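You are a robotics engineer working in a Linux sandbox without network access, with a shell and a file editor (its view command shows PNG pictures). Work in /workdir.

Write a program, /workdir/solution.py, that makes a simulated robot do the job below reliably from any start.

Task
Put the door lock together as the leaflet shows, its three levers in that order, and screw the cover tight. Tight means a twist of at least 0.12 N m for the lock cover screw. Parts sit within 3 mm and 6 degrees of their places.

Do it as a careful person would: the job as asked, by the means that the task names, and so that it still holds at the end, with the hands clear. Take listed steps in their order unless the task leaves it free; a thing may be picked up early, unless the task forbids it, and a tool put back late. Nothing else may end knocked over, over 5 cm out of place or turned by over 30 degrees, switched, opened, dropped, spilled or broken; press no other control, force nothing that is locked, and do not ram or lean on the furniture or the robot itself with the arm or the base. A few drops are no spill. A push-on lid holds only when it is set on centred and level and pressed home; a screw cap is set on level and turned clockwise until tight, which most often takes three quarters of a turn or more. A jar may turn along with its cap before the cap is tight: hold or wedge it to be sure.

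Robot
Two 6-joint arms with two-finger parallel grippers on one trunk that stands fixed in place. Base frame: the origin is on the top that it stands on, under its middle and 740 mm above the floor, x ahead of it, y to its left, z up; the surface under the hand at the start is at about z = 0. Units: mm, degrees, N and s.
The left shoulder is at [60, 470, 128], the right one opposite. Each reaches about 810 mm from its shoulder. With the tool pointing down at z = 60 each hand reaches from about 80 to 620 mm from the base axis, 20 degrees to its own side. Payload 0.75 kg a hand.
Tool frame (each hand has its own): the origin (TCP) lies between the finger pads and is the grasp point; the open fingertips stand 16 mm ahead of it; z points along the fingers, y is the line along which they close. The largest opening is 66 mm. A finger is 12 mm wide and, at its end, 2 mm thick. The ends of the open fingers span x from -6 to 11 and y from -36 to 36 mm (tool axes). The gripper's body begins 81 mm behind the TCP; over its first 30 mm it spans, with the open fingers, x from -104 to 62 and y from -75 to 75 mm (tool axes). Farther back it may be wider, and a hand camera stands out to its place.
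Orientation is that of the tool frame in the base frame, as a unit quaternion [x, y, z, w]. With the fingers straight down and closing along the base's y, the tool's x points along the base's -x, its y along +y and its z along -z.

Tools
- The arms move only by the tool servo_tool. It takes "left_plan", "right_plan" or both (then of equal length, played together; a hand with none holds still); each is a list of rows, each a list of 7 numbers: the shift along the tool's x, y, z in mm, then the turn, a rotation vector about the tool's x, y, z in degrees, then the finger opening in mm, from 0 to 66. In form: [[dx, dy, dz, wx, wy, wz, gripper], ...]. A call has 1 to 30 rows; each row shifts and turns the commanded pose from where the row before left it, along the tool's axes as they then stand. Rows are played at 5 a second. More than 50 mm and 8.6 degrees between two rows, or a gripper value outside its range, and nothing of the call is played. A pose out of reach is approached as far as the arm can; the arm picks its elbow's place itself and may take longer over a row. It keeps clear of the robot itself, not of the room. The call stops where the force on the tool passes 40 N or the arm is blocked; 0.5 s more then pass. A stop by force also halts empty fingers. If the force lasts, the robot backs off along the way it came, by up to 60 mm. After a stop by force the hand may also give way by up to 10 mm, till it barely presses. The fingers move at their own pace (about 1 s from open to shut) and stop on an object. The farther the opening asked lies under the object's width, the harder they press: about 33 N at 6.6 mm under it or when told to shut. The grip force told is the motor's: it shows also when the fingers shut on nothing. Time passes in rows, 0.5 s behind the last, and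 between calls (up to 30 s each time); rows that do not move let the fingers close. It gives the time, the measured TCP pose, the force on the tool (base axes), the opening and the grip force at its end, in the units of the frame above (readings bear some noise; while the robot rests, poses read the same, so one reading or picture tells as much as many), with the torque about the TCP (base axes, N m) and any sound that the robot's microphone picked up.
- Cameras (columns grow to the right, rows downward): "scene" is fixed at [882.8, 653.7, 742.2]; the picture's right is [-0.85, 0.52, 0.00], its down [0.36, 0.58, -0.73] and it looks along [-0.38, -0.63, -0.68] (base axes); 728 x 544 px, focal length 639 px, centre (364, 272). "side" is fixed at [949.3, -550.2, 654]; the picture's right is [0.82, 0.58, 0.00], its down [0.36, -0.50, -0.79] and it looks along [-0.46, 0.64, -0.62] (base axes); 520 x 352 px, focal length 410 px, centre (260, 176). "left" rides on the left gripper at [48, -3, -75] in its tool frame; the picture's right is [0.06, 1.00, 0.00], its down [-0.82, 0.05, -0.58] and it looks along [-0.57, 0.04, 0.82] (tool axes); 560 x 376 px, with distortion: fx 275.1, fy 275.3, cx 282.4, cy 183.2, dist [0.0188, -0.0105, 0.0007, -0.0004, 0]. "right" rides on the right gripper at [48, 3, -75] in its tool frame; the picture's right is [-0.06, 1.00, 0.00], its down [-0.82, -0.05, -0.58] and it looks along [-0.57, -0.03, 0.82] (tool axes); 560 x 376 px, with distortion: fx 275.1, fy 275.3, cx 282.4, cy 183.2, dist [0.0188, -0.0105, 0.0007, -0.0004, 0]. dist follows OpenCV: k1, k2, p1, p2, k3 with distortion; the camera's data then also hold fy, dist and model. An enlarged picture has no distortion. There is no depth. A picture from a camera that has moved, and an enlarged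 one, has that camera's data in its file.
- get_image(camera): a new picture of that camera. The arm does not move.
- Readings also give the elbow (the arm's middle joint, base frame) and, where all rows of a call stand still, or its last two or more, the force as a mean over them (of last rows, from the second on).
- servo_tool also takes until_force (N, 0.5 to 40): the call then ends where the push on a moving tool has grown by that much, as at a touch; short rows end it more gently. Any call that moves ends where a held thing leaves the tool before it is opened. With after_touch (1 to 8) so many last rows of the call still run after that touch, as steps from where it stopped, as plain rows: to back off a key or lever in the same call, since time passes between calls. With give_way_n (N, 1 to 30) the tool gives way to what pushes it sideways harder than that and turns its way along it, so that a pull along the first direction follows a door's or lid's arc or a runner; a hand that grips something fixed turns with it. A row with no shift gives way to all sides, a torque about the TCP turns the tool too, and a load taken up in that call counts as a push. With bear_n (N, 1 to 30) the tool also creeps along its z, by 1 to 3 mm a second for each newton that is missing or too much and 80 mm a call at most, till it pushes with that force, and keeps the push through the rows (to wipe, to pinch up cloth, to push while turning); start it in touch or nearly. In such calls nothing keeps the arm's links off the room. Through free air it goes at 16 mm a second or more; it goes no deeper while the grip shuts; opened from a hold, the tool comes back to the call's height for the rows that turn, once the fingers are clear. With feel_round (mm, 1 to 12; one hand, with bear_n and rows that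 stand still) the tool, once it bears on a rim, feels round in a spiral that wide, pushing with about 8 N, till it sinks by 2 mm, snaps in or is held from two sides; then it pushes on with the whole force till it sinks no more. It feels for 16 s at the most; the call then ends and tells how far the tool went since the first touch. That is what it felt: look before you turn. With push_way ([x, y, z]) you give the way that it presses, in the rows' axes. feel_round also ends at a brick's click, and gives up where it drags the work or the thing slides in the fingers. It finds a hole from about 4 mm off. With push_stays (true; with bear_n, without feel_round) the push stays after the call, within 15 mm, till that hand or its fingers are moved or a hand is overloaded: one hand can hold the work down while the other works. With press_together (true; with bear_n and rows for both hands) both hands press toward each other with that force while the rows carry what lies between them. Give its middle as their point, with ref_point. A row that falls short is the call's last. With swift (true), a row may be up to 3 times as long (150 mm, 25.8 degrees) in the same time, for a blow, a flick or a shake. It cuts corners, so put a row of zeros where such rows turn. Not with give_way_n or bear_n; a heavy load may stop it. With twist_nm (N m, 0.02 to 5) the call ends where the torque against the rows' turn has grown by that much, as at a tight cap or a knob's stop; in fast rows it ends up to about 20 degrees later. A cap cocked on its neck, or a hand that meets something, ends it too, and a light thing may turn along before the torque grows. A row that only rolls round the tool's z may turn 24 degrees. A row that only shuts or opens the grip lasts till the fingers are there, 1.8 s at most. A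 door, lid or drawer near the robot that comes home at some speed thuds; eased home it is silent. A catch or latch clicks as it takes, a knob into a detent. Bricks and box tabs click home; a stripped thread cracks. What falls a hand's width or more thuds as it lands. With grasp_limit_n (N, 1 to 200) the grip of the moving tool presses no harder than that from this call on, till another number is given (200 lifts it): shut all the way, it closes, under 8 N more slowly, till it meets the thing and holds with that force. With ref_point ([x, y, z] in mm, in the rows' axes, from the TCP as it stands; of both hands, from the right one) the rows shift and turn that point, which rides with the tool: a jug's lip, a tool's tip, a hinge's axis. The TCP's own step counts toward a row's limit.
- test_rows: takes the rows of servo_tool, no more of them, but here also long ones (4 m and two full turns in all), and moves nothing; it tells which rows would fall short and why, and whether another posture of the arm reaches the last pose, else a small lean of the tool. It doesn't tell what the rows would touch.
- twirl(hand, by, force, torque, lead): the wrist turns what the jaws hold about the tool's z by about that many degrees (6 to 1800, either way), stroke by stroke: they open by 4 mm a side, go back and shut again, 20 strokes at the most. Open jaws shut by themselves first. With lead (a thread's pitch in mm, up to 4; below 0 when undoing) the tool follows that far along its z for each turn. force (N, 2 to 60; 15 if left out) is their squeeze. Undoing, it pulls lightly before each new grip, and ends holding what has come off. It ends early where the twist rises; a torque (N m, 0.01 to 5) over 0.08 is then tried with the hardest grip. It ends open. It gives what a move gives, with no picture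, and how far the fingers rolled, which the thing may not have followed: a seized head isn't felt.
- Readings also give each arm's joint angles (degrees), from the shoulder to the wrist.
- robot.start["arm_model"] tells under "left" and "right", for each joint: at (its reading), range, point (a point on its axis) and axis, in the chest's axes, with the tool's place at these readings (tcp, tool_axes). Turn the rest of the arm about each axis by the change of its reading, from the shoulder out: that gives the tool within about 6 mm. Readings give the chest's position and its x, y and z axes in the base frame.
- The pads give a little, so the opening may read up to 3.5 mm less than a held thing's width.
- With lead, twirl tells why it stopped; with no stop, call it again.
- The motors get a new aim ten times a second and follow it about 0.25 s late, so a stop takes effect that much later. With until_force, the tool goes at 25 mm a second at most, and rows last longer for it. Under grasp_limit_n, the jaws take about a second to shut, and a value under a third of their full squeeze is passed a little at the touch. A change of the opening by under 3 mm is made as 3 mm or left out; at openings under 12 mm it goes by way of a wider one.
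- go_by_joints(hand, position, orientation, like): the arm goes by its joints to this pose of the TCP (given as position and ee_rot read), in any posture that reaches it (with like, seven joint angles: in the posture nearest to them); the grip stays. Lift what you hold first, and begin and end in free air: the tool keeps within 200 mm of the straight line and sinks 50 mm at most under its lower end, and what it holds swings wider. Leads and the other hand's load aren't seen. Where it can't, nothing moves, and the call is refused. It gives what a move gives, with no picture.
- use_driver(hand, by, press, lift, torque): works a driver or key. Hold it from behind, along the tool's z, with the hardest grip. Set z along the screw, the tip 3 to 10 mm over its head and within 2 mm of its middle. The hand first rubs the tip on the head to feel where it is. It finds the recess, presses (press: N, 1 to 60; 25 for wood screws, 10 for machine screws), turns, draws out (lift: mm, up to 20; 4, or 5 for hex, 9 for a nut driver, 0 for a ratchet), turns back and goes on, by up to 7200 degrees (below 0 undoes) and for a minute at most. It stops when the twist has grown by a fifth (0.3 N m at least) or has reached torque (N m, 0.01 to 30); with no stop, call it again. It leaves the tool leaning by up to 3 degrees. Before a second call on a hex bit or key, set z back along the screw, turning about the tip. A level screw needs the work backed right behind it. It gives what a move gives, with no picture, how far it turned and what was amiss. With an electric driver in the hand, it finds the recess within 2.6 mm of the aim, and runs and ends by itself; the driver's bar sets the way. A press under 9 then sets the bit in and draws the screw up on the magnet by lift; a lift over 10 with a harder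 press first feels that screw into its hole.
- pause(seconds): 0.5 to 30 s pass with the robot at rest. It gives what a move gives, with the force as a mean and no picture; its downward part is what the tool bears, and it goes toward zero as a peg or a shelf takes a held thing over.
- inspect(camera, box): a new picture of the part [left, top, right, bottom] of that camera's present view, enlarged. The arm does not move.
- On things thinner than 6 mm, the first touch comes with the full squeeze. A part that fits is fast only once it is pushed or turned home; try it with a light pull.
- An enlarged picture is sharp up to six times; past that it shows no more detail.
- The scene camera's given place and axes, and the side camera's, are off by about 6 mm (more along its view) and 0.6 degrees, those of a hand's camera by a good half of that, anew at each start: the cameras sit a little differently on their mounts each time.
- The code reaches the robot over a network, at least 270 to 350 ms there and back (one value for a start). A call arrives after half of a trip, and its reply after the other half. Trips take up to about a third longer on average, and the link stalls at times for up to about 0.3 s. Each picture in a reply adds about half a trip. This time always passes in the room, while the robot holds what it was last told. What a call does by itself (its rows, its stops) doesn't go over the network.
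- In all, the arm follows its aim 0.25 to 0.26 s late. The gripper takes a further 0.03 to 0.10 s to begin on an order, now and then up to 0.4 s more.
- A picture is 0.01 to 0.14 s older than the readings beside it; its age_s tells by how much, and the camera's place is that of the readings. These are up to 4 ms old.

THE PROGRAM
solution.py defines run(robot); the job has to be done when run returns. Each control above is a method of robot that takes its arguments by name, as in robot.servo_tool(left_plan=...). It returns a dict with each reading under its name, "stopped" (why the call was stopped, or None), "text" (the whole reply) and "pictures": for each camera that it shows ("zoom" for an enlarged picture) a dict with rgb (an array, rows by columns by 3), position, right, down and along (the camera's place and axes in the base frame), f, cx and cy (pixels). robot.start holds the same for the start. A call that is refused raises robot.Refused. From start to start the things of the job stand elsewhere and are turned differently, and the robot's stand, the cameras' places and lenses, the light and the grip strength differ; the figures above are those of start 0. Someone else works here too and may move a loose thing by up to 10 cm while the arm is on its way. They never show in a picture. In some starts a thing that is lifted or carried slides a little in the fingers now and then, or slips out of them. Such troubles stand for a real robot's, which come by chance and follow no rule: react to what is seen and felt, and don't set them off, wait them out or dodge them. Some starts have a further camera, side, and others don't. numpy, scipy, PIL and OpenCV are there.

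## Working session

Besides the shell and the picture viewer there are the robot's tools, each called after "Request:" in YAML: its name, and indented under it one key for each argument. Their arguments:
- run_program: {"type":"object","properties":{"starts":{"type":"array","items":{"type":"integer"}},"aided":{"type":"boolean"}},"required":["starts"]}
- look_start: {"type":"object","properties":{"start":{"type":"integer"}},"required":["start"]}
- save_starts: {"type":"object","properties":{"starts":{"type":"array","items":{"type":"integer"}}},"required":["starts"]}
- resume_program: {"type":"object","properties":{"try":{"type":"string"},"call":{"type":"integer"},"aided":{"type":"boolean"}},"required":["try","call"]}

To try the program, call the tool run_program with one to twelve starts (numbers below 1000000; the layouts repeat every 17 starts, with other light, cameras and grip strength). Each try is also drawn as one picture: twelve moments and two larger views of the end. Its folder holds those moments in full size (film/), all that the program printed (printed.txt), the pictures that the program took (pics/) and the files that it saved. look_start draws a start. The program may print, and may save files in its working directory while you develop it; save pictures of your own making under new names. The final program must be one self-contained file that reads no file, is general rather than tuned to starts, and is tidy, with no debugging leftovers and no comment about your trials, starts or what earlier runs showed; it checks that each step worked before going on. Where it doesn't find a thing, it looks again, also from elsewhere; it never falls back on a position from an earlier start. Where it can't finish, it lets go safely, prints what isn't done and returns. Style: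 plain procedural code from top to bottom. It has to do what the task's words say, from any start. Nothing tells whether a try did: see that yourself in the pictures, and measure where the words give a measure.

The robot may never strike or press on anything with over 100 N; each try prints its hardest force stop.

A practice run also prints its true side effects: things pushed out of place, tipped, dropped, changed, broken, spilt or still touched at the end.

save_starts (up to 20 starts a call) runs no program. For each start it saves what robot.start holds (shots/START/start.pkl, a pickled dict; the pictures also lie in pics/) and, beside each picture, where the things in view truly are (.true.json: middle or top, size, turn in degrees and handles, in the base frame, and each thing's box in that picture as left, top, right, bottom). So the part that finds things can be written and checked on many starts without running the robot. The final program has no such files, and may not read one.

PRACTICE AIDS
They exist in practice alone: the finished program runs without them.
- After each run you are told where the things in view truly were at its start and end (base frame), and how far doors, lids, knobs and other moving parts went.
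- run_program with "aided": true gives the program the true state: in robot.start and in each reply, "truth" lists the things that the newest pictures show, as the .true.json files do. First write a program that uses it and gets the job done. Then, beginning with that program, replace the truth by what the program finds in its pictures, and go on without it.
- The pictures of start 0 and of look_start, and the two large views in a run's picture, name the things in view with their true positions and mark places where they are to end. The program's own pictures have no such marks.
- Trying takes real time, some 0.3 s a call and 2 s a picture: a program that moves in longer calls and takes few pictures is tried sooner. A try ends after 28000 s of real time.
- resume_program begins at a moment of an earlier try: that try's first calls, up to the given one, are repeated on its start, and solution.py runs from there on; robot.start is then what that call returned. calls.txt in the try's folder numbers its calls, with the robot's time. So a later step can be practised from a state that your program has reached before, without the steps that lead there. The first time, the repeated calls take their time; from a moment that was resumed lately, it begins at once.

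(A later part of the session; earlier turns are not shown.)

Request:
run_program:
  starts: [7100,12101,23102,31103,45104,56105,60106,77107,88108,99109,410110,820111]
  aided: false

```text
start 7100: the program ran to its end; ended at 1460 s after 1025 calls; force stops 0; side effects: none; picture: runs/042_start7100/film.png
truly, at the start (base frame, mm): rim lock case middle [422.0, 34.0, 25.0], turned -79.0 degrees; latch bolt middle [379.0, -313.0, 16.0], turned 0.0 degrees; latch spring middle [610.0, -134.0, 14.0], turned 73.0 degrees; spindle follower middle [466.0, -146.0, 17.0], turned -25.0 degrees; dead bolt middle [606.0, -189.0, 17.0], turned 1.0 degrees; brass lock lever middle [535.0, -270.0, 19.0], turned 87.0 degrees; blued lock lever middle [490.0, -268.0, 19.0], turned 87.0 degrees; copper lock lever middle [580.0, -272.0, 19.0], turned 87.0 degrees; lock cover middle [540.0, 252.0, 23.0], turned -153.0 degrees; lock cover screw middle [418.0, 189.0, 13.0], turned -112.0 degrees; short screwdriver middle [380.0, 339.0, 57.0], turned -84.0 degrees; lock leaflet middle [196.0, -62.0, 133.0], turned 92.0 degrees; lock cover board middle [455.0, 284.0, 23.0], turned 91.0 degrees
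truly, at the end (base frame, mm): rim lock case middle [370.0, 71.0, 25.0], turned 77.0 degrees; latch bolt middle [341.0, 44.0, 35.0], turned 77.0 degrees; latch spring middle [352.0, 112.0, 33.0], turned 78.0 degrees; spindle follower middle [368.0, 73.0, 36.0], turned 125.0 degrees; dead bolt middle [389.0, 40.0, 36.0], turned 77.0 degrees; brass lock lever middle [393.0, 61.0, 33.0], turned 75.0 degrees; blued lock lever middle [393.0, 61.0, 36.0], turned 75.0 degrees; copper lock lever middle [393.0, 61.0, 39.0], turned 75.0 degrees; lock cover middle [370.0, 70.0, 51.0], turned 78.0 degrees; lock cover screw middle [393.0, 121.0, 43.0], turned 37.0 degrees; short screwdriver middle [381.0, 341.0, 57.0], turned -97.0 degrees; laser level switch middle [230.0, 870.0, 147.0], turned to -10.0 degrees (shut -10.0, open 10.0); laser level middle [230.0, 870.0, 95.0], turned -90.0 degrees; lock cover board middle [455.0, 285.0, 23.0], turned 90.0 degrees; lock parts board middle [477.0, -215.0, 9.0], turned 87.0 degrees
truly, parts that move: laser level switch turns from -10 (shut) to 10 (open) degrees: -10 at the start, -10 to -10 on the way, -10 at the end

start 12101: the program ran to its end; ended at 1595 s after 1059 calls; force stops 0; side effects: none; picture: runs/042_start12101/film.png
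truly, at the start (base frame, mm): rim lock case middle [506.0, 77.0, 25.0], turned 175.0 degrees; latch bolt middle [357.0, -243.0, 16.0], turned 89.0 degrees; latch spring middle [589.0, -177.0, 14.0], turned -76.0 degrees; spindle follower middle [472.0, -178.0, 17.0], turned 107.0 degrees; dead bolt middle [377.0, -82.0, 18.0], turned -153.0 degrees; brass lock lever middle [514.0, -251.0, 19.0], turned 83.0 degrees; blued lock lever middle [469.0, -245.0, 19.0], turned 83.0 degrees; copper lock lever middle [559.0, -256.0, 19.0], turned 83.0 degrees; lock cover middle [597.0, 352.0, 20.0], turned -50.0 degrees; lock leaflet middle [179.0, 39.0, 133.0], turned 96.0 degrees; lock parts board middle [460.0, -192.0, 9.0], turned 83.0 degrees; short screwdriver middle [403.0, 433.0, 57.0], turned -87.0 degrees; lock cover board middle [476.0, 373.0, 23.0], turned 88.0 degrees
truly, at the end (base frame, mm): rim lock case middle [365.0, 71.0, 25.0], turned 91.0 degrees; latch bolt middle [344.0, 38.0, 35.0], turned 91.0 degrees; latch spring middle [338.0, 108.0, 33.0], turned -89.0 degrees; spindle follower middle [363.0, 73.0, 36.0], turned 136.0 degrees; dead bolt middle [391.0, 46.0, 36.0], turned 91.0 degrees; brass lock lever middle [392.0, 66.0, 33.0], turned 92.0 degrees; blued lock lever middle [392.0, 66.0, 36.0], turned 92.0 degrees; copper lock lever middle [392.0, 66.0, 39.0], turned 90.0 degrees; lock cover middle [365.0, 70.0, 51.0], turned 91.0 degrees; short screwdriver middle [405.0, 433.0, 57.0], turned -101.0 degrees; lock cover board middle [476.0, 373.0, 23.0], turned 88.0 degrees; laser level switch middle [230.0, 920.0, 147.0], turned to -10.0 degrees (shut -10.0, open 10.0); laser level middle [230.0, 920.0, 95.0], turned -90.0 degrees; lock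 parts board middle [461.0, -192.0, 9.0], turned 83.0 degrees
truly, parts that move: laser level switch turns from -10 (shut) to 10 (open) degrees: -10 at the start, -10 to -10 on the way, -10 at the end

start 23102: the program ran to its end; ended at 1380 s after 929 calls; force stops 0; side effects: none; picture: runs/042_start23102/film.png
truly, at the start (base frame, mm): rim lock case middle [440.0, 33.0, 25.0], turned 12.0 degrees; latch bolt middle [329.0, -243.0, 15.0], turned 143.0 degrees; latch spring middle [585.0, -164.0, 14.0], turned 9.0 degrees; spindle follower middle [504.0, -227.0, 17.0], turned 28.0 degrees; dead bolt middle [441.0, -256.0, 25.0], turned 113.0 degrees; brass lock lever middle [554.0, -265.0, 19.0], turned 113.0 degrees; blued lock lever middle [512.0, -282.0, 19.0], turned 113.0 degrees; copper lock lever middle [595.0, -247.0, 19.0], turned 113.0 degrees; lock cover middle [604.0, 376.0, 21.0], turned -146.0 degrees; lock cover screw middle [483.0, 307.0, 13.0], turned -29.0 degrees; lock cover screw middle [548.0, 195.0, 4.0], turned -64.0 degrees; lock leaflet middle [177.0, 83.0, 133.0], turned 89.0 degrees; short screwdriver middle [421.0, 347.0, 57.0], turned -78.0 degrees; lock parts board middle [478.0, -240.0, 9.0], turned 113.0 degrees; lock cover board middle [501.0, 300.0, 23.0], turned 97.0 degrees
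truly, at the end (base frame, mm): rim lock case middle [362.0, 65.0, 25.0], turned 82.0 degrees; latch bolt middle [336.0, 37.0, 35.0], turned 81.0 degrees; latch spring middle [341.0, 105.0, 33.0], turned 81.0 degrees; spindle follower middle [360.0, 68.0, 36.0], turned -51.0 degrees; dead bolt middle [384.0, 36.0, 36.0], turned 81.0 degrees; brass lock lever middle [387.0, 57.0, 33.0], turned 82.0 degrees; blued lock lever middle [387.0, 57.0, 36.0], turned 82.0 degrees; copper lock lever middle [387.0, 57.0, 39.0], turned 83.0 degrees; lock cover middle [362.0, 65.0, 51.0], turned 82.0 degrees; lock cover screw middle [356.0, 34.0, 44.0], turned 80.0 degrees; lock cover screw middle [382.0, 117.0, 43.0], turned -57.0 degrees; short screwdriver middle [421.0, 347.0, 57.0], turned -74.0 degrees; laser level middle [230.0, 870.0, 95.0], turned -90.0 degrees; lock cover board middle [500.0, 300.0, 23.0], turned 97.0 degrees; lock parts board middle [478.0, -240.0, 9.0], turned 113.0 degrees

start 31103: the program ran to its end; ended at 1533 s after 1002 calls; force stops 0; side effects: none; picture: runs/042_start31103/film.png
truly, at the start (base frame, mm): rim lock case middle [509.0, 35.0, 25.0], turned -40.0 degrees; latch bolt middle [308.0, -267.0, 13.0], turned -3.0 degrees; latch spring middle [393.0, -154.0, 14.0], turned 18.0 degrees; spindle follower middle [408.0, -230.0, 17.0], turned -81.0 degrees; dead bolt middle [439.0, -182.0, 17.0], turned 94.0 degrees; brass lock lever middle [525.0, -293.0, 19.0], turned 94.0 degrees; blued lock lever middle [480.0, -296.0, 19.0], turned 94.0 degrees; copper lock lever middle [570.0, -289.0, 19.0], turned 94.0 degrees; lock cover middle [566.0, 372.0, 22.0], turned -26.0 degrees; lock cover screw middle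 [588.0, 260.0, 13.0], turned -56.0 degrees; lock cover screw middle [441.0, 369.0, 13.0], turned 135.0 degrees; lock leaflet middle [200.0, 142.0, 133.0], turned 89.0 degrees; short screwdriver middle [389.0, 356.0, 57.0], turned -76.0 degrees; lock parts board middle [461.0, -245.0, 9.0], turned 94.0 degrees; lock cover board middle [471.0, 312.0, 23.0], turned 99.0 degrees
truly, at the end (base frame, mm): rim lock case middle [408.0, 127.0, 25.0], turned 10.0 degrees; latch bolt middle [372.0, 143.0, 35.0], turned 10.0 degrees; latch spring middle [440.0, 160.0, 33.0], turned -170.0 degrees; spindle follower middle [409.0, 129.0, 36.0], turned 52.0 degrees; dead bolt middle [388.0, 98.0, 36.0], turned 10.0 degrees; brass lock lever middle [407.0, 100.0, 33.0], turned 11.0 degrees; blued lock lever middle [407.0, 101.0, 36.0], turned 8.0 degrees; copper lock lever middle [407.0, 101.0, 39.0], turned 8.0 degrees; lock cover middle [407.0, 127.0, 51.0], turned 10.0 degrees; lock cover screw middle [463.0, 125.0, 43.0], turned -64.0 degrees; lock cover screw middle [376.0, 123.0, 43.0], turned 114.0 degrees; short screwdriver middle [386.0, 359.0, 57.0], turned -82.0 degrees; laser level switch middle [230.0, 870.0, 147.0], turned to -10.0 degrees (shut -10.0, open 10.0); lock cover board middle [468.0, 316.0, 23.0], turned 99.0 degrees; laser level middle [230.0, 870.0, 95.0], turned -90.0 degrees; lock parts board middle [461.0, -245.0, 9.0], turned 94.0 degrees
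truly, parts that move: laser level switch turns from -10 (shut) to 10 (open) degrees: -10 at the start, -10 to -10 on the way, -10 at the end

start 45104: the program ran to its end; ended at 1589 s after 1079 calls; force stops 0; side effects: none; picture: runs/042_start45104/film.png
truly, at the start (base frame, mm): rim lock case middle [505.0, 41.0, 25.0], turned -29.0 degrees; latch bolt middle [323.0, -205.0, 11.0], turned 80.0 degrees; latch spring middle [397.0, -239.0, 14.0], turned 19.0 degrees; spindle follower middle [497.0, -177.0, 17.0], turned 166.0 degrees; dead bolt middle [577.0, -199.0, 18.0], turned -88.0 degrees; brass lock lever middle [508.0, -317.0, 19.0], turned 83.0 degrees; blued lock lever middle [464.0, -312.0, 19.0], turned 83.0 degrees; copper lock lever middle [553.0, -322.0, 19.0], turned 83.0 degrees; lock cover middle [606.0, 347.0, 19.0], turned 110.0 degrees; lock cover screw middle [456.0, 307.0, 13.0], turned -36.0 degrees; lock cover screw middle [459.0, 358.0, 13.0], turned -179.0 degrees; lock leaflet middle [180.0, -93.0, 133.0], turned 92.0 degrees; lock parts board middle [455.0, -258.0, 9.0], turned 83.0 degrees; short screwdriver middle [410.0, 340.0, 57.0], turned -88.0 degrees; lock cover board middle [482.0, 279.0, 23.0], turned 87.0 degrees
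truly, at the end (base frame, mm): rim lock case middle [356.0, 70.0, 25.0], turned 86.0 degrees; latch bolt middle [331.0, 40.0, 35.0], turned 86.0 degrees; latch spring middle [331.0, 108.0, 33.0], turned 84.0 degrees; spindle follower middle [354.0, 72.0, 36.0], turned 132.0 degrees; dead bolt middle [380.0, 42.0, 36.0], turned 85.0 degrees; brass lock lever middle [381.0, 64.0, 33.0], turned 86.0 degrees; blued lock lever middle [381.0, 63.0, 36.0], turned 86.0 degrees; copper lock lever middle [380.0, 64.0, 39.0], turned 84.0 degrees; lock cover middle [355.0, 70.0, 51.0], turned 86.0 degrees; short screwdriver middle [410.0, 343.0, 57.0], turned -92.0 degrees; laser level switch middle [230.0, 870.0, 147.0], turned to -10.0 degrees (shut -10.0, open 10.0); laser level middle [230.0, 870.0, 95.0], turned -90.0 degrees; lock cover board middle [480.0, 281.0, 23.0], turned 86.0 degrees; lock parts board middle [456.0, -259.0, 9.0], turned 83.0 degrees
truly, parts that move: laser level switch turns from -10 (shut) to 10 (open) degrees: -10 at the start, -10 to -10 on the way, -10 at the end

start 56105: the program ran to its end; ended at 1481 s after 1037 calls; force stops 0; side effects: none; picture: runs/042_start56105/film.png
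truly, at the start (base frame, mm): rim lock case middle [402.0, 101.0, 25.0], turned -172.0 degrees; latch bolt middle [344.0, -125.0, 16.0], turned -124.0 degrees; latch spring middle [540.0, -108.0, 14.0], turned 113.0 degrees; spindle follower middle [507.0, -167.0, 17.0], turned -174.0 degrees; dead bolt middle [435.0, -206.0, 25.0], turned 79.0 degrees; brass lock lever middle [543.0, -241.0, 19.0], turned 95.0 degrees; blued lock lever middle [498.0, -245.0, 19.0], turned 95.0 degrees; copper lock lever middle [588.0, -237.0, 19.0], turned 95.0 degrees; lock cover middle [602.0, 436.0, 18.0], turned -31.0 degrees; lock cover screw middle [602.0, 278.0, 13.0], turned -130.0 degrees; lock cover screw middle [481.0, 248.0, 4.0], turned -5.0 degrees; lock leaflet middle [159.0, 65.0, 133.0], turned 91.0 degrees; short screwdriver middle [427.0, 429.0, 57.0], turned -94.0 degrees; lock parts board middle [479.0, -195.0, 9.0], turned 95.0 degrees; lock cover board middle [491.0, 361.0, 23.0], turned 81.0 degrees
truly, at the end (base frame, mm): rim lock case middle [346.0, 98.0, 25.0], turned 90.0 degrees; latch bolt middle [324.0, 65.0, 35.0], turned 90.0 degrees; spindle follower middle [344.0, 100.0, 36.0], turned -45.0 degrees; dead bolt middle [372.0, 72.0, 36.0], turned 90.0 degrees; brass lock lever middle [372.0, 93.0, 33.0], turned 91.0 degrees; blued lock lever middle [372.0, 93.0, 36.0], turned 90.0 degrees; copper lock lever middle [372.0, 92.0, 39.0], turned 91.0 degrees; lock cover middle [346.0, 98.0, 51.0], turned 90.0 degrees; lock cover screw middle [344.0, 66.0, 43.0], turned 73.0 degrees; lock cover screw middle [357.0, 152.0, 43.0], turned -131.0 degrees; short screwdriver middle [427.0, 430.0, 57.0], turned -99.0 degrees; lock cover board middle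 [490.0, 362.0, 23.0], turned 81.0 degrees; lock parts board middle [479.0, -195.0, 9.0], turned 95.0 degrees

start 60106: the program ran to its end; ended at 1519 s after 984 calls; force stops 0; side effects: none; picture: runs/042_start60106/film.png
truly, at the start (base frame, mm): rim lock case middle [422.0, 34.0, 25.0], turned -79.0 degrees; latch bolt middle [379.0, -313.0, 16.0], turned 0.0 degrees; latch spring middle [610.0, -134.0, 14.0], turned 73.0 degrees; spindle follower middle [466.0, -146.0, 17.0], turned -25.0 degrees; dead bolt middle [606.0, -189.0, 17.0], turned 1.0 degrees; brass lock lever middle [535.0, -270.0, 19.0], turned 87.0 degrees; blued lock lever middle [490.0, -268.0, 19.0], turned 87.0 degrees; copper lock lever middle [580.0, -272.0, 19.0], turned 87.0 degrees; lock cover middle [540.0, 252.0, 23.0], turned -153.0 degrees; lock cover screw middle [418.0, 189.0, 13.0], turned -112.0 degrees; lock cover screw middle [425.0, 325.0, 13.0], turned 85.0 degrees; lock leaflet middle [196.0, -62.0, 133.0], turned 92.0 degrees; short screwdriver middle [380.0, 339.0, 57.0], turned -84.0 degrees; lock cover board middle [455.0, 284.0, 23.0], turned 91.0 degrees; lock parts board middle [477.0, -215.0, 9.0], turned 87.0 degrees
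truly, at the end (base frame, mm): rim lock case middle [370.0, 66.0, 25.0], turned 73.0 degrees; latch bolt middle [340.0, 42.0, 35.0], turned 73.0 degrees; spindle follower middle [368.0, 69.0, 36.0], turned 121.0 degrees; dead bolt middle [387.0, 34.0, 36.0], turned 74.0 degrees; brass lock lever middle [393.0, 54.0, 33.0], turned 73.0 degrees; blued lock lever middle [393.0, 54.0, 36.0], turned 74.0 degrees; copper lock lever middle [394.0, 54.0, 39.0], turned 75.0 degrees; lock cover middle [370.0, 67.0, 51.0], turned 73.0 degrees; lock cover screw middle [359.0, 36.0, 43.0], turned 24.0 degrees; lock cover screw middle [397.0, 115.0, 43.0], turned 49.0 degrees; short screwdriver middle [380.0, 340.0, 57.0], turned -93.0 degrees; laser level middle [230.0, 870.0, 95.0], turned -90.0 degrees; lock cover board middle [455.0, 284.0, 23.0], turned 91.0 degrees; lock parts board middle [477.0, -215.0, 9.0], turned 87.0 degrees

start 77107: the program ran to its end; ended at 1434 s after 997 calls; force stops 0; side effects: none; picture: runs/042_start77107/film.png
truly, at the start (base frame, mm): rim lock case middle [423.0, 36.0, 25.0], turned 3.0 degrees; latch bolt middle [372.0, -265.0, 16.0], turned 130.0 degrees; latch spring middle [578.0, -179.0, 15.0], turned 177.0 degrees; spindle follower middle [514.0, -122.0, 9.0], turned 90.0 degrees; dead bolt middle [574.0, -129.0, 16.0], turned 61.0 degrees; brass lock lever middle [560.0, -290.0, 19.0], turned 88.0 degrees; blued lock lever middle [515.0, -289.0, 19.0], turned 88.0 degrees; copper lock lever middle [605.0, -291.0, 19.0], turned 88.0 degrees; lock cover middle [606.0, 211.0, 17.0], turned 105.0 degrees; lock cover screw middle [461.0, 348.0, 13.0], turned -175.0 degrees; lock cover screw middle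 [441.0, 232.0, 13.0], turned -109.0 degrees; lock leaflet middle [179.0, 10.0, 133.0], turned 90.0 degrees; short screwdriver middle [391.0, 325.0, 57.0], turned -82.0 degrees; lock cover board middle [468.0, 271.0, 23.0], turned 92.0 degrees
truly, at the end (base frame, mm): rim lock case middle [349.0, 51.0, 25.0], turned 77.0 degrees; latch bolt middle [321.0, 25.0, 35.0], turned 77.0 degrees; latch spring middle [332.0, 92.0, 33.0], turned -103.0 degrees; spindle follower middle [348.0, 54.0, 36.0], turned 124.0 degrees; dead bolt middle [369.0, 19.0, 36.0], turned 77.0 degrees; brass lock lever middle [373.0, 40.0, 33.0], turned 75.0 degrees; blued lock lever middle [373.0, 40.0, 36.0], turned 76.0 degrees; copper lock lever middle [374.0, 40.0, 39.0], turned 78.0 degrees; lock cover middle [349.0, 51.0, 51.0], turned 77.0 degrees; lock cover screw middle [373.0, 101.0, 43.0], turned -36.0 degrees; lock cover screw middle [340.0, 20.0, 44.0], turned 30.0 degrees; short screwdriver middle [390.0, 325.0, 57.0], turned -72.0 degrees; laser level middle [230.0, 870.0, 95.0], turned -90.0 degrees; lock cover board middle [467.0, 271.0, 23.0], turned 92.0 degrees; lock parts board middle [501.0, -236.0, 9.0], turned 88.0 degrees

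start 88108: the program ran to its end; ended at 1370 s after 958 calls; force stops 0; side effects: none; picture: runs/042_start88108/film.png
truly, at the start (base frame, mm): rim lock case middle [506.0, 77.0, 25.0], turned 175.0 degrees; latch bolt middle [357.0, -243.0, 16.0], turned 89.0 degrees; latch spring middle [589.0, -177.0, 14.0], turned -76.0 degrees; spindle follower middle [472.0, -178.0, 17.0], turned 107.0 degrees; dead bolt middle [377.0, -82.0, 18.0], turned -153.0 degrees; brass lock lever middle [514.0, -251.0, 19.0], turned 83.0 degrees; blued lock lever middle [469.0, -245.0, 19.0], turned 83.0 degrees; copper lock lever middle [559.0, -256.0, 19.0], turned 83.0 degrees; lock cover middle [597.0, 352.0, 20.0], turned -50.0 degrees; lock cover screw middle [438.0, 386.0, 13.0], turned -34.0 degrees; short screwdriver middle [403.0, 433.0, 57.0], turned -87.0 degrees; lock cover board middle [476.0, 373.0, 23.0], turned 88.0 degrees; lock leaflet middle [179.0, 39.0, 133.0], turned 96.0 degrees
truly, at the end (base frame, mm): rim lock case middle [371.0, 107.0, 25.0], turned 95.0 degrees; latch bolt middle [352.0, 73.0, 35.0], turned 95.0 degrees; spindle follower middle [369.0, 109.0, 36.0], turned 142.0 degrees; dead bolt middle [399.0, 84.0, 36.0], turned 95.0 degrees; brass lock lever middle [398.0, 105.0, 33.0], turned 95.0 degrees; blued lock lever middle [397.0, 104.0, 36.0], turned 95.0 degrees; copper lock lever middle [397.0, 104.0, 39.0], turned 95.0 degrees; lock cover middle [371.0, 107.0, 51.0], turned 95.0 degrees; lock cover screw middle [378.0, 162.0, 43.0], turned 53.0 degrees; short screwdriver middle [402.0, 433.0, 57.0], turned -70.0 degrees; lock cover board middle [475.0, 374.0, 23.0], turned 88.0 degrees; laser level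 middle [230.0, 920.0, 95.0], turned -90.0 degrees; lock parts board middle [461.0, -192.0, 9.0], turned 83.0 degrees
truly, parts that move: laser level switch turns from -10 (shut) to 10 (open) degrees: -10 at the start, -10 to -10 on the way, -10 at the end

start 99109: the program ran to its end; ended at 1414 s after 973 calls; force stops 0; side effects: none; picture: runs/042_start99109/film.png
truly, at the start (base frame, mm): rim lock case middle [440.0, 33.0, 25.0], turned 12.0 degrees; latch bolt middle [329.0, -243.0, 15.0], turned 143.0 degrees; latch spring middle [585.0, -164.0, 14.0], turned 9.0 degrees; spindle follower middle [504.0, -227.0, 17.0], turned 28.0 degrees; dead bolt middle [441.0, -256.0, 25.0], turned 113.0 degrees; brass lock lever middle [554.0, -265.0, 19.0], turned 113.0 degrees; blued lock lever middle [512.0, -282.0, 19.0], turned 113.0 degrees; copper lock lever middle [595.0, -247.0, 19.0], turned 113.0 degrees; lock cover middle [604.0, 376.0, 21.0], turned -146.0 degrees; lock cover screw middle [483.0, 307.0, 13.0], turned -29.0 degrees; lock cover screw middle [548.0, 195.0, 4.0], turned -64.0 degrees; lock leaflet middle [177.0, 83.0, 133.0], turned 89.0 degrees; short screwdriver middle [421.0, 347.0, 57.0], turned -78.0 degrees; lock cover board middle [501.0, 300.0, 23.0], turned 97.0 degrees; lock parts board middle [478.0, -240.0, 9.0], turned 113.0 degrees
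truly, at the end (base frame, mm): rim lock case middle [358.0, 67.0, 25.0], turned 84.0 degrees; latch bolt middle [333.0, 37.0, 35.0], turned 84.0 degrees; latch spring middle [335.0, 106.0, 33.0], turned 84.0 degrees; spindle follower middle [356.0, 69.0, 36.0], turned 131.0 degrees; dead bolt middle [381.0, 38.0, 36.0], turned 84.0 degrees; brass lock lever middle [384.0, 59.0, 33.0], turned 86.0 degrees; blued lock lever middle [384.0, 59.0, 36.0], turned 85.0 degrees; copper lock lever middle [384.0, 59.0, 39.0], turned 86.0 degrees; lock cover middle [358.0, 67.0, 51.0], turned 84.0 degrees; lock cover screw middle [375.0, 119.0, 44.0], turned 1.0 degrees; short screwdriver middle [422.0, 348.0, 57.0], turned -86.0 degrees; laser level middle [230.0, 870.0, 95.0], turned -90.0 degrees; lock cover board middle [501.0, 300.0, 23.0], turned 97.0 degrees; lock parts board middle [478.0, -240.0, 9.0], turned 113.0 degrees

start 410110: the program ran to its end; ended at 1845 s after 1195 calls; force stops 2, the hardest at 49 N; side effects: none; picture: runs/042_start410110/film.png
truly, at the start (base frame, mm): rim lock case middle [457.0, 37.0, 25.0], turned -11.0 degrees; latch bolt middle [331.0, -230.0, 11.0], turned 78.0 degrees; latch spring middle [608.0, -120.0, 14.0], turned 80.0 degrees; spindle follower middle [387.0, -158.0, 17.0], turned 27.0 degrees; dead bolt middle [440.0, -289.0, 22.0], turned 90.0 degrees; brass lock lever middle [535.0, -276.0, 19.0], turned 90.0 degrees; blued lock lever middle [490.0, -276.0, 19.0], turned 90.0 degrees; copper lock lever middle [580.0, -276.0, 19.0], turned 90.0 degrees; lock cover middle [595.0, 267.0, 18.0], turned -125.0 degrees; lock cover screw middle [397.0, 199.0, 7.0], turned -89.0 degrees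; lock leaflet middle [177.0, 69.0, 133.0], turned 85.0 degrees; short screwdriver middle [393.0, 370.0, 57.0], turned -88.0 degrees; lock cover board middle [465.0, 310.0, 23.0], turned 87.0 degrees; lock parts board middle [474.0, -224.0, 9.0], turned 90.0 degrees
truly, at the end (base frame, mm): rim lock case middle [353.0, 73.0, 25.0], turned 68.0 degrees; latch bolt middle [321.0, 51.0, 35.0], turned 68.0 degrees; latch spring middle [342.0, 118.0, 33.0], turned 69.0 degrees; spindle follower middle [352.0, 76.0, 36.0], turned -65.0 degrees; dead bolt middle [368.0, 39.0, 36.0], turned 68.0 degrees; brass lock lever middle [376.0, 59.0, 33.0], turned 69.0 degrees; blued lock lever middle [376.0, 58.0, 36.0], turned 69.0 degrees; copper lock lever middle [375.0, 58.0, 39.0], turned 69.0 degrees; lock cover middle [353.0, 72.0, 51.0], turned 68.0 degrees; lock cover screw middle [339.0, 44.0, 43.0], turned -130.0 degrees; short screwdriver middle [391.0, 371.0, 57.0], turned -77.0 degrees; lock parts board middle [472.0, -399.0, 9.0], turned -33.0 degrees; lock cover board middle [464.0, 310.0, 23.0], turned 87.0 degrees; laser level middle [230.0, 870.0, 95.0], turned -90.0 degrees

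start 820111: the program ran to its end; ended at 2518 s after 1861 calls; force stops 9, the hardest at 82 N; side effects: none; picture: runs/042_start820111/film.png
truly, at the start (base frame, mm): rim lock case middle [506.0, 77.0, 25.0], turned 175.0 degrees; latch bolt middle [357.0, -243.0, 16.0], turned 89.0 degrees; latch spring middle [589.0, -177.0, 14.0], turned -76.0 degrees; spindle follower middle [472.0, -178.0, 17.0], turned 107.0 degrees; dead bolt middle [377.0, -82.0, 18.0], turned -153.0 degrees; brass lock lever middle [514.0, -251.0, 19.0], turned 83.0 degrees; blued lock lever middle [469.0, -245.0, 19.0], turned 83.0 degrees; copper lock lever middle [559.0, -256.0, 19.0], turned 83.0 degrees; lock cover middle [597.0, 352.0, 20.0], turned -50.0 degrees; lock leaflet middle [179.0, 39.0, 133.0], turned 96.0 degrees; short screwdriver middle [403.0, 433.0, 57.0], turned -87.0 degrees; lock cover board middle [476.0, 373.0, 23.0], turned 88.0 degrees; lock parts board middle [460.0, -192.0, 9.0], turned 83.0 degrees
truly, at the end (base frame, mm): rim lock case middle [369.0, 185.0, 25.0], turned 43.0 degrees; latch bolt middle [330.0, 179.0, 35.0], turned 42.0 degrees; latch spring middle [378.0, 230.0, 33.0], turned -137.0 degrees; spindle follower middle [369.0, 188.0, 36.0], turned 89.0 degrees; dead bolt middle [368.0, 150.0, 36.0], turned 43.0 degrees; brass lock lever middle [383.0, 162.0, 33.0], turned 44.0 degrees; blued lock lever middle [383.0, 162.0, 36.0], turned 45.0 degrees; copper lock lever middle [383.0, 163.0, 39.0], turned 43.0 degrees; lock cover middle [368.0, 185.0, 51.0], turned 43.0 degrees; lock cover screw middle [344.0, 165.0, 44.0], turned 22.0 degrees; lock leaflet middle [164.0, 39.0, 133.0], turned 94.0 degrees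; lock parts board middle [460.0, -192.0, 9.0], turned 83.0 degrees
Not done: fitting the second screw; tightening the screws; putting the driver back (the case is not where it was).
```

```bash
cd /workdir; for s in 410110 820111; do echo == $s; ls runs/042_start$s | head; cat runs/042_start$s/printed.txt; grep -niE 'stop|thud|left the' runs/042_start$s/calls.txt | grep -viE 'until_force' | head -40; done; head -c 1500 runs/042_start410110/calls.txt; cat dev/upics.py
```

```text
== 410110
calls.txt
film
film.png
pics
printed.txt
solution.py
== 820111
calls.txt
film
film.png
pics
printed.txt
solution.py
Not done: fitting the second screw; tightening the screws; putting the driver back (the case is not where it was).
1 4.6 s servo_tool
2 5.6 s servo_tool
3 6.0 s inspect
4 10.0 s servo_tool
5 10.3 s inspect
6 12.0 s servo_tool
7 14.2 s servo_tool
8 15.2 s servo_tool
9 15.6 s inspect
10 19.3 s servo_tool
11 19.6 s inspect
12 21.2 s servo_tool
13 21.6 s inspect
14 22.1 s inspect
15 23.1 s inspect
16 24.1 s inspect
17 25.1 s inspect
18 26.1 s inspect
19 27.1 s inspect
20 28.2 s inspect
21 28.7 s inspect
22 29.6 s inspect
23 30.4 s inspect
24 31.3 s inspect
25 32.1 s inspect
26 32.9 s inspect
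27 33.8 s inspect
28 34.3 s inspect
29 35.1 s inspect
30 36.0 s inspect
31 36.8 s inspect
32 37.6 s inspect
33 38.4 s inspect
34 39.3 s inspect
35 40.1 s inspect
36 40.7 s inspect
37 41.5 s inspect
38 42.4 s inspect
39 43.2 s inspect
40 44.0 s inspect
41 45.0 s inspect
42 48.5 s inspect
43 49.0 s inspect
44 49.8 s inspect
45 50.4 s inspect
46 51.1 s inspect
47 51.7 s inspect
48 52.5 s inspect
49 53.0 s inspect
50 53.8 s inspect
51 54.3 s inspect
52 55.1 s inspect
53 55.7 s inspect
54 56.5 s inspect
55 57.1 s inspect
56 58.0 s inspect
57 58.5 s inspect
58 59.6 s inspect
59 60.7 s inspect
60 62.0 s inspect
61 63.1 s inspect
62 64.2 s inspect
63 65.2 s inspect
64 66.3 s inspect
65 67.4 s inspect
66 68.6 s inspect
67 69.7 s inspect
68 70.3 s inspect
69 71.1 s inspect
70 71.7 s inspect
71 72.5 s inspect
72 73.4 s inspect
73 74.2 s inspect
74 75.1 s inspect
75 76.0 s inspect
76 76.9 s inspect
77 77.9 s inspect
78 78.8 s inspect
79 79.7 s inspect
80 87.0 s servo_tool
81 87.4 s inspect
82 90.5 s servo_tool
83 90."""Contact sheet of an unaided run's pictures: RUN t0 t1 [hand|all] [max]"""
import sys,json,glob,os,numpy as np,cv2
from PIL import Image
sys.path.insert(0,'/workdir'); from mont import mont
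run,t0,t1=sys.argv[1],float(sys.argv[2]),float(sys.argv[3]); which=sys.argv[4] if len(sys.argv)>4 else 'hand'; mx=int(sys.argv[5]) if len(sys.argv)>5 else 30
T=[(float(l.split()[1]),int(l.split()[0])) for l in open(f'/workdir/runs/{run}/calls.txt') if 'inspect' in l]
out=[]
for (t,n),f in zip(T,sorted(glob.glob(f'/workdir/runs/{run}/pics/*_zoom.png'),key=lambda f:int(os.path.basename(f).split('_')[0]))):
    if not t0<=t<=t1: continue
    j=json.load(open(f[:-3]+'json'))
    if which=='hand' and j['position'][2]>600: continue
    im=np.array(Image.open(f).convert('RGB')); s=min(320/im.shape[1],230/im.shape[0]); im=cv2.resize(im,None,fx=s,fy=s,interpolation=cv2.INTER_AREA)
    c=np.zeros((230,320,3),np.uint8); c[:im.shape[0],:im.shape[1]]=im[:230,:320]
    cv2.putText(c,'%d %.0fs'%(n,t),(3,14),0,.5,(255,255,0),1); out.append(c)
print(len(out)); k=max(1,-(-len(out)//mx)); mont(out[::k],'/tmp/m.png',5,320)
```

View /workdir/runs/042_start410110/film.png

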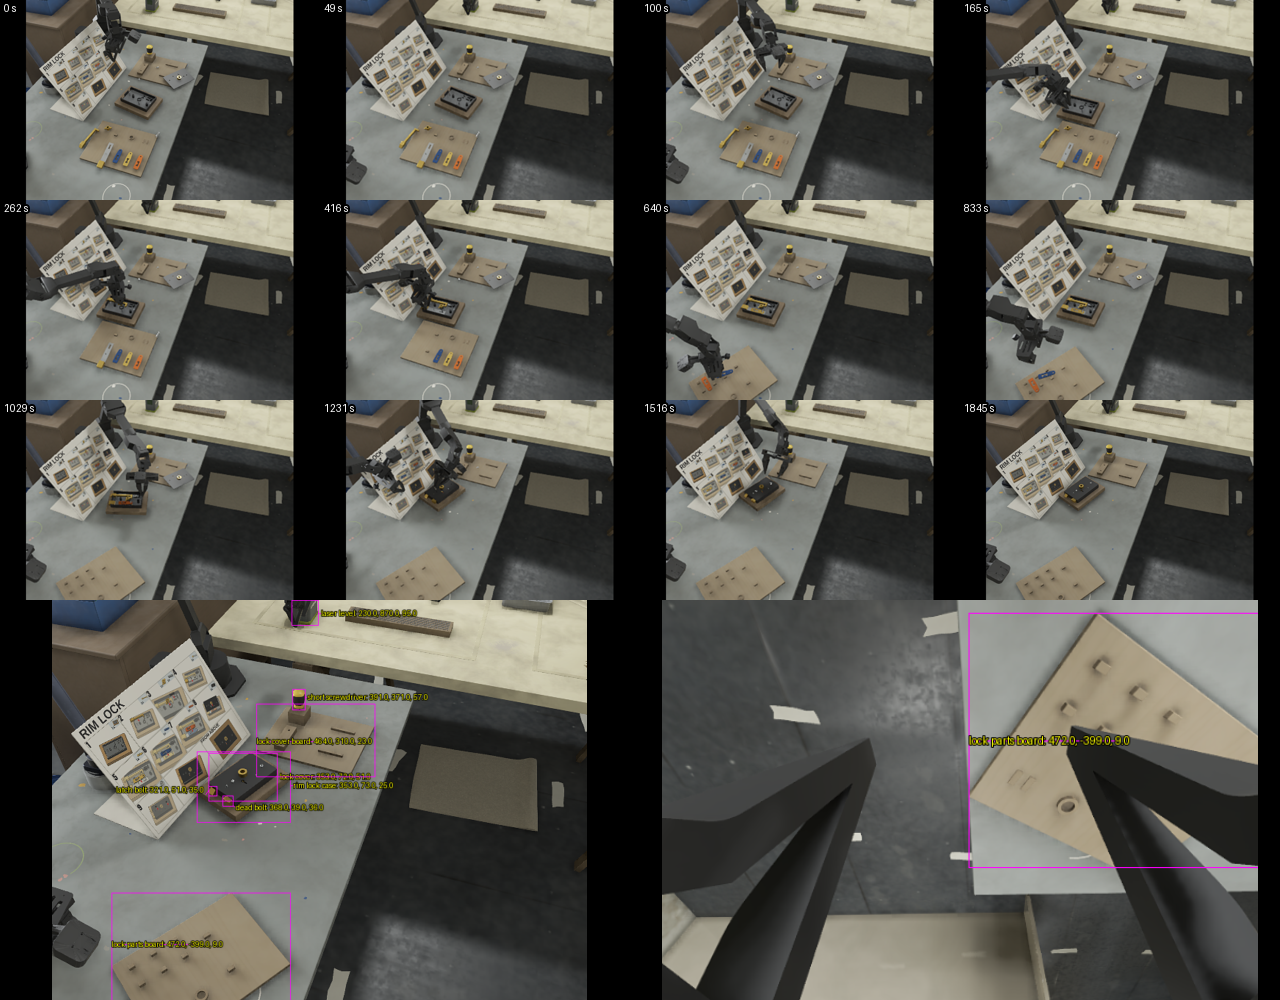

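View /workdir/runs/042_start820111/film.png

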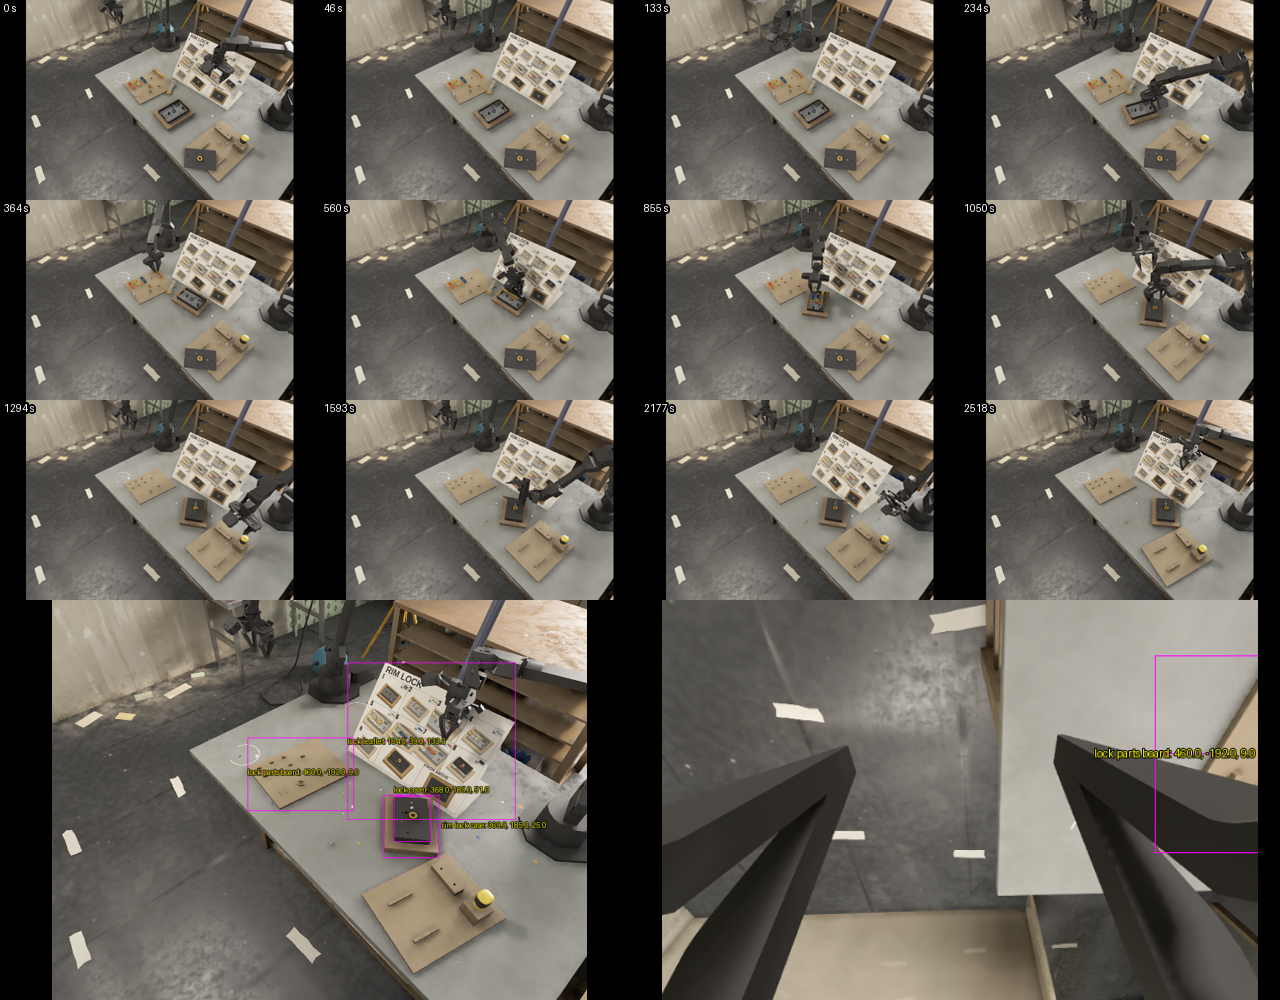

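```bash
cd /workdir; python dev/upics.py 042_start410110 470 660 all 40; cp /tmp/m.png /tmp/m1.png; awk '$2>470 && $2<660' runs/042_start410110/calls.txt | awk '{printf "%s:%s:%s ", $1,$2,substr($4,1,3)}'
```

```text
38
323:473.7:ser 324:474.1:ins 325:476.0:ser 326:476.3:ins 327:478.0:ser 328:479.2:ser 329:480.4:ser 330:481.6:ser 331:482.9:ser 332:484.1:ser 333:485.3:ser 334:487.4:ser 335:487.7:ins 336:490.7:ser 337:494.0:ser 338:494.3:ins 339:495.0:ins 340:495.5:ins 341:498.7:ser 342:499.0:ins 343:499.7:ins 344:500.5:ins 345:501.1:ins 346:502.1:ins 347:505.1:ser 348:505.5:ins 349:506.1:ins 350:510.3:ser 351:510.7:ins 352:514.7:ser 353:515.1:ins 354:515.8:ins 355:523.3:ser 356:528.0:ser 357:529.6:ser 358:530.9:ser 359:532.1:ser 360:534.1:ser 361:537.2:ser 362:538.4:ser 363:539.4:ser 364:541.6:ser 365:546.4:ser 366:546.8:ins 367:547.5:ins 368:548.0:ins 369:550.0:ser 370:550.4:ins 371:551.0:ins 372:561.6:ser 373:561.9:ins 374:563.6:ser 375:564.0:ins 376:565.9:ser 377:567.1:ser 378:568.6:ser 379:574.4:ser 380:576.4:ser 381:576.8:ins 382:577.4:ins 383:579.7:ser 384:583.8:ser 385:585.4:ser 386:586.6:ser 387:587.9:ser 388:589.1:ser 389:590.3:ser 390:592.5:ser 391:594.4:ser 392:594.7:ins 393:595.3:ins 394:597.4:ser 395:597.7:ins 396:599.9:ser 397:604.6:ser 398:606.2:ser 399:607.4:ser 400:609.5:ser 401:612.3:ser 402:613.6:ser 403:614.6:ser 404:616.8:ser 405:621.5:ser 406:621.8:ins 407:622.5:ins 408:623.2:ins 409:623.8:ins 410:625.9:ser 411:626.2:ins 412:631.9:ser 413:632.3:ins 414:634.0:ser 415:634.3:ins 416:636.0:ser 417:637.4:ser 418:638.7:ser 419:640.1:ser 420:641.4:ser 421:642.6:ser 422:644.9:ser 423:650.5:ser 424:650.8:ins 425:656.5:ser 426:656.9:ins 427:658.5:ser 428:658.9:ins 
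```

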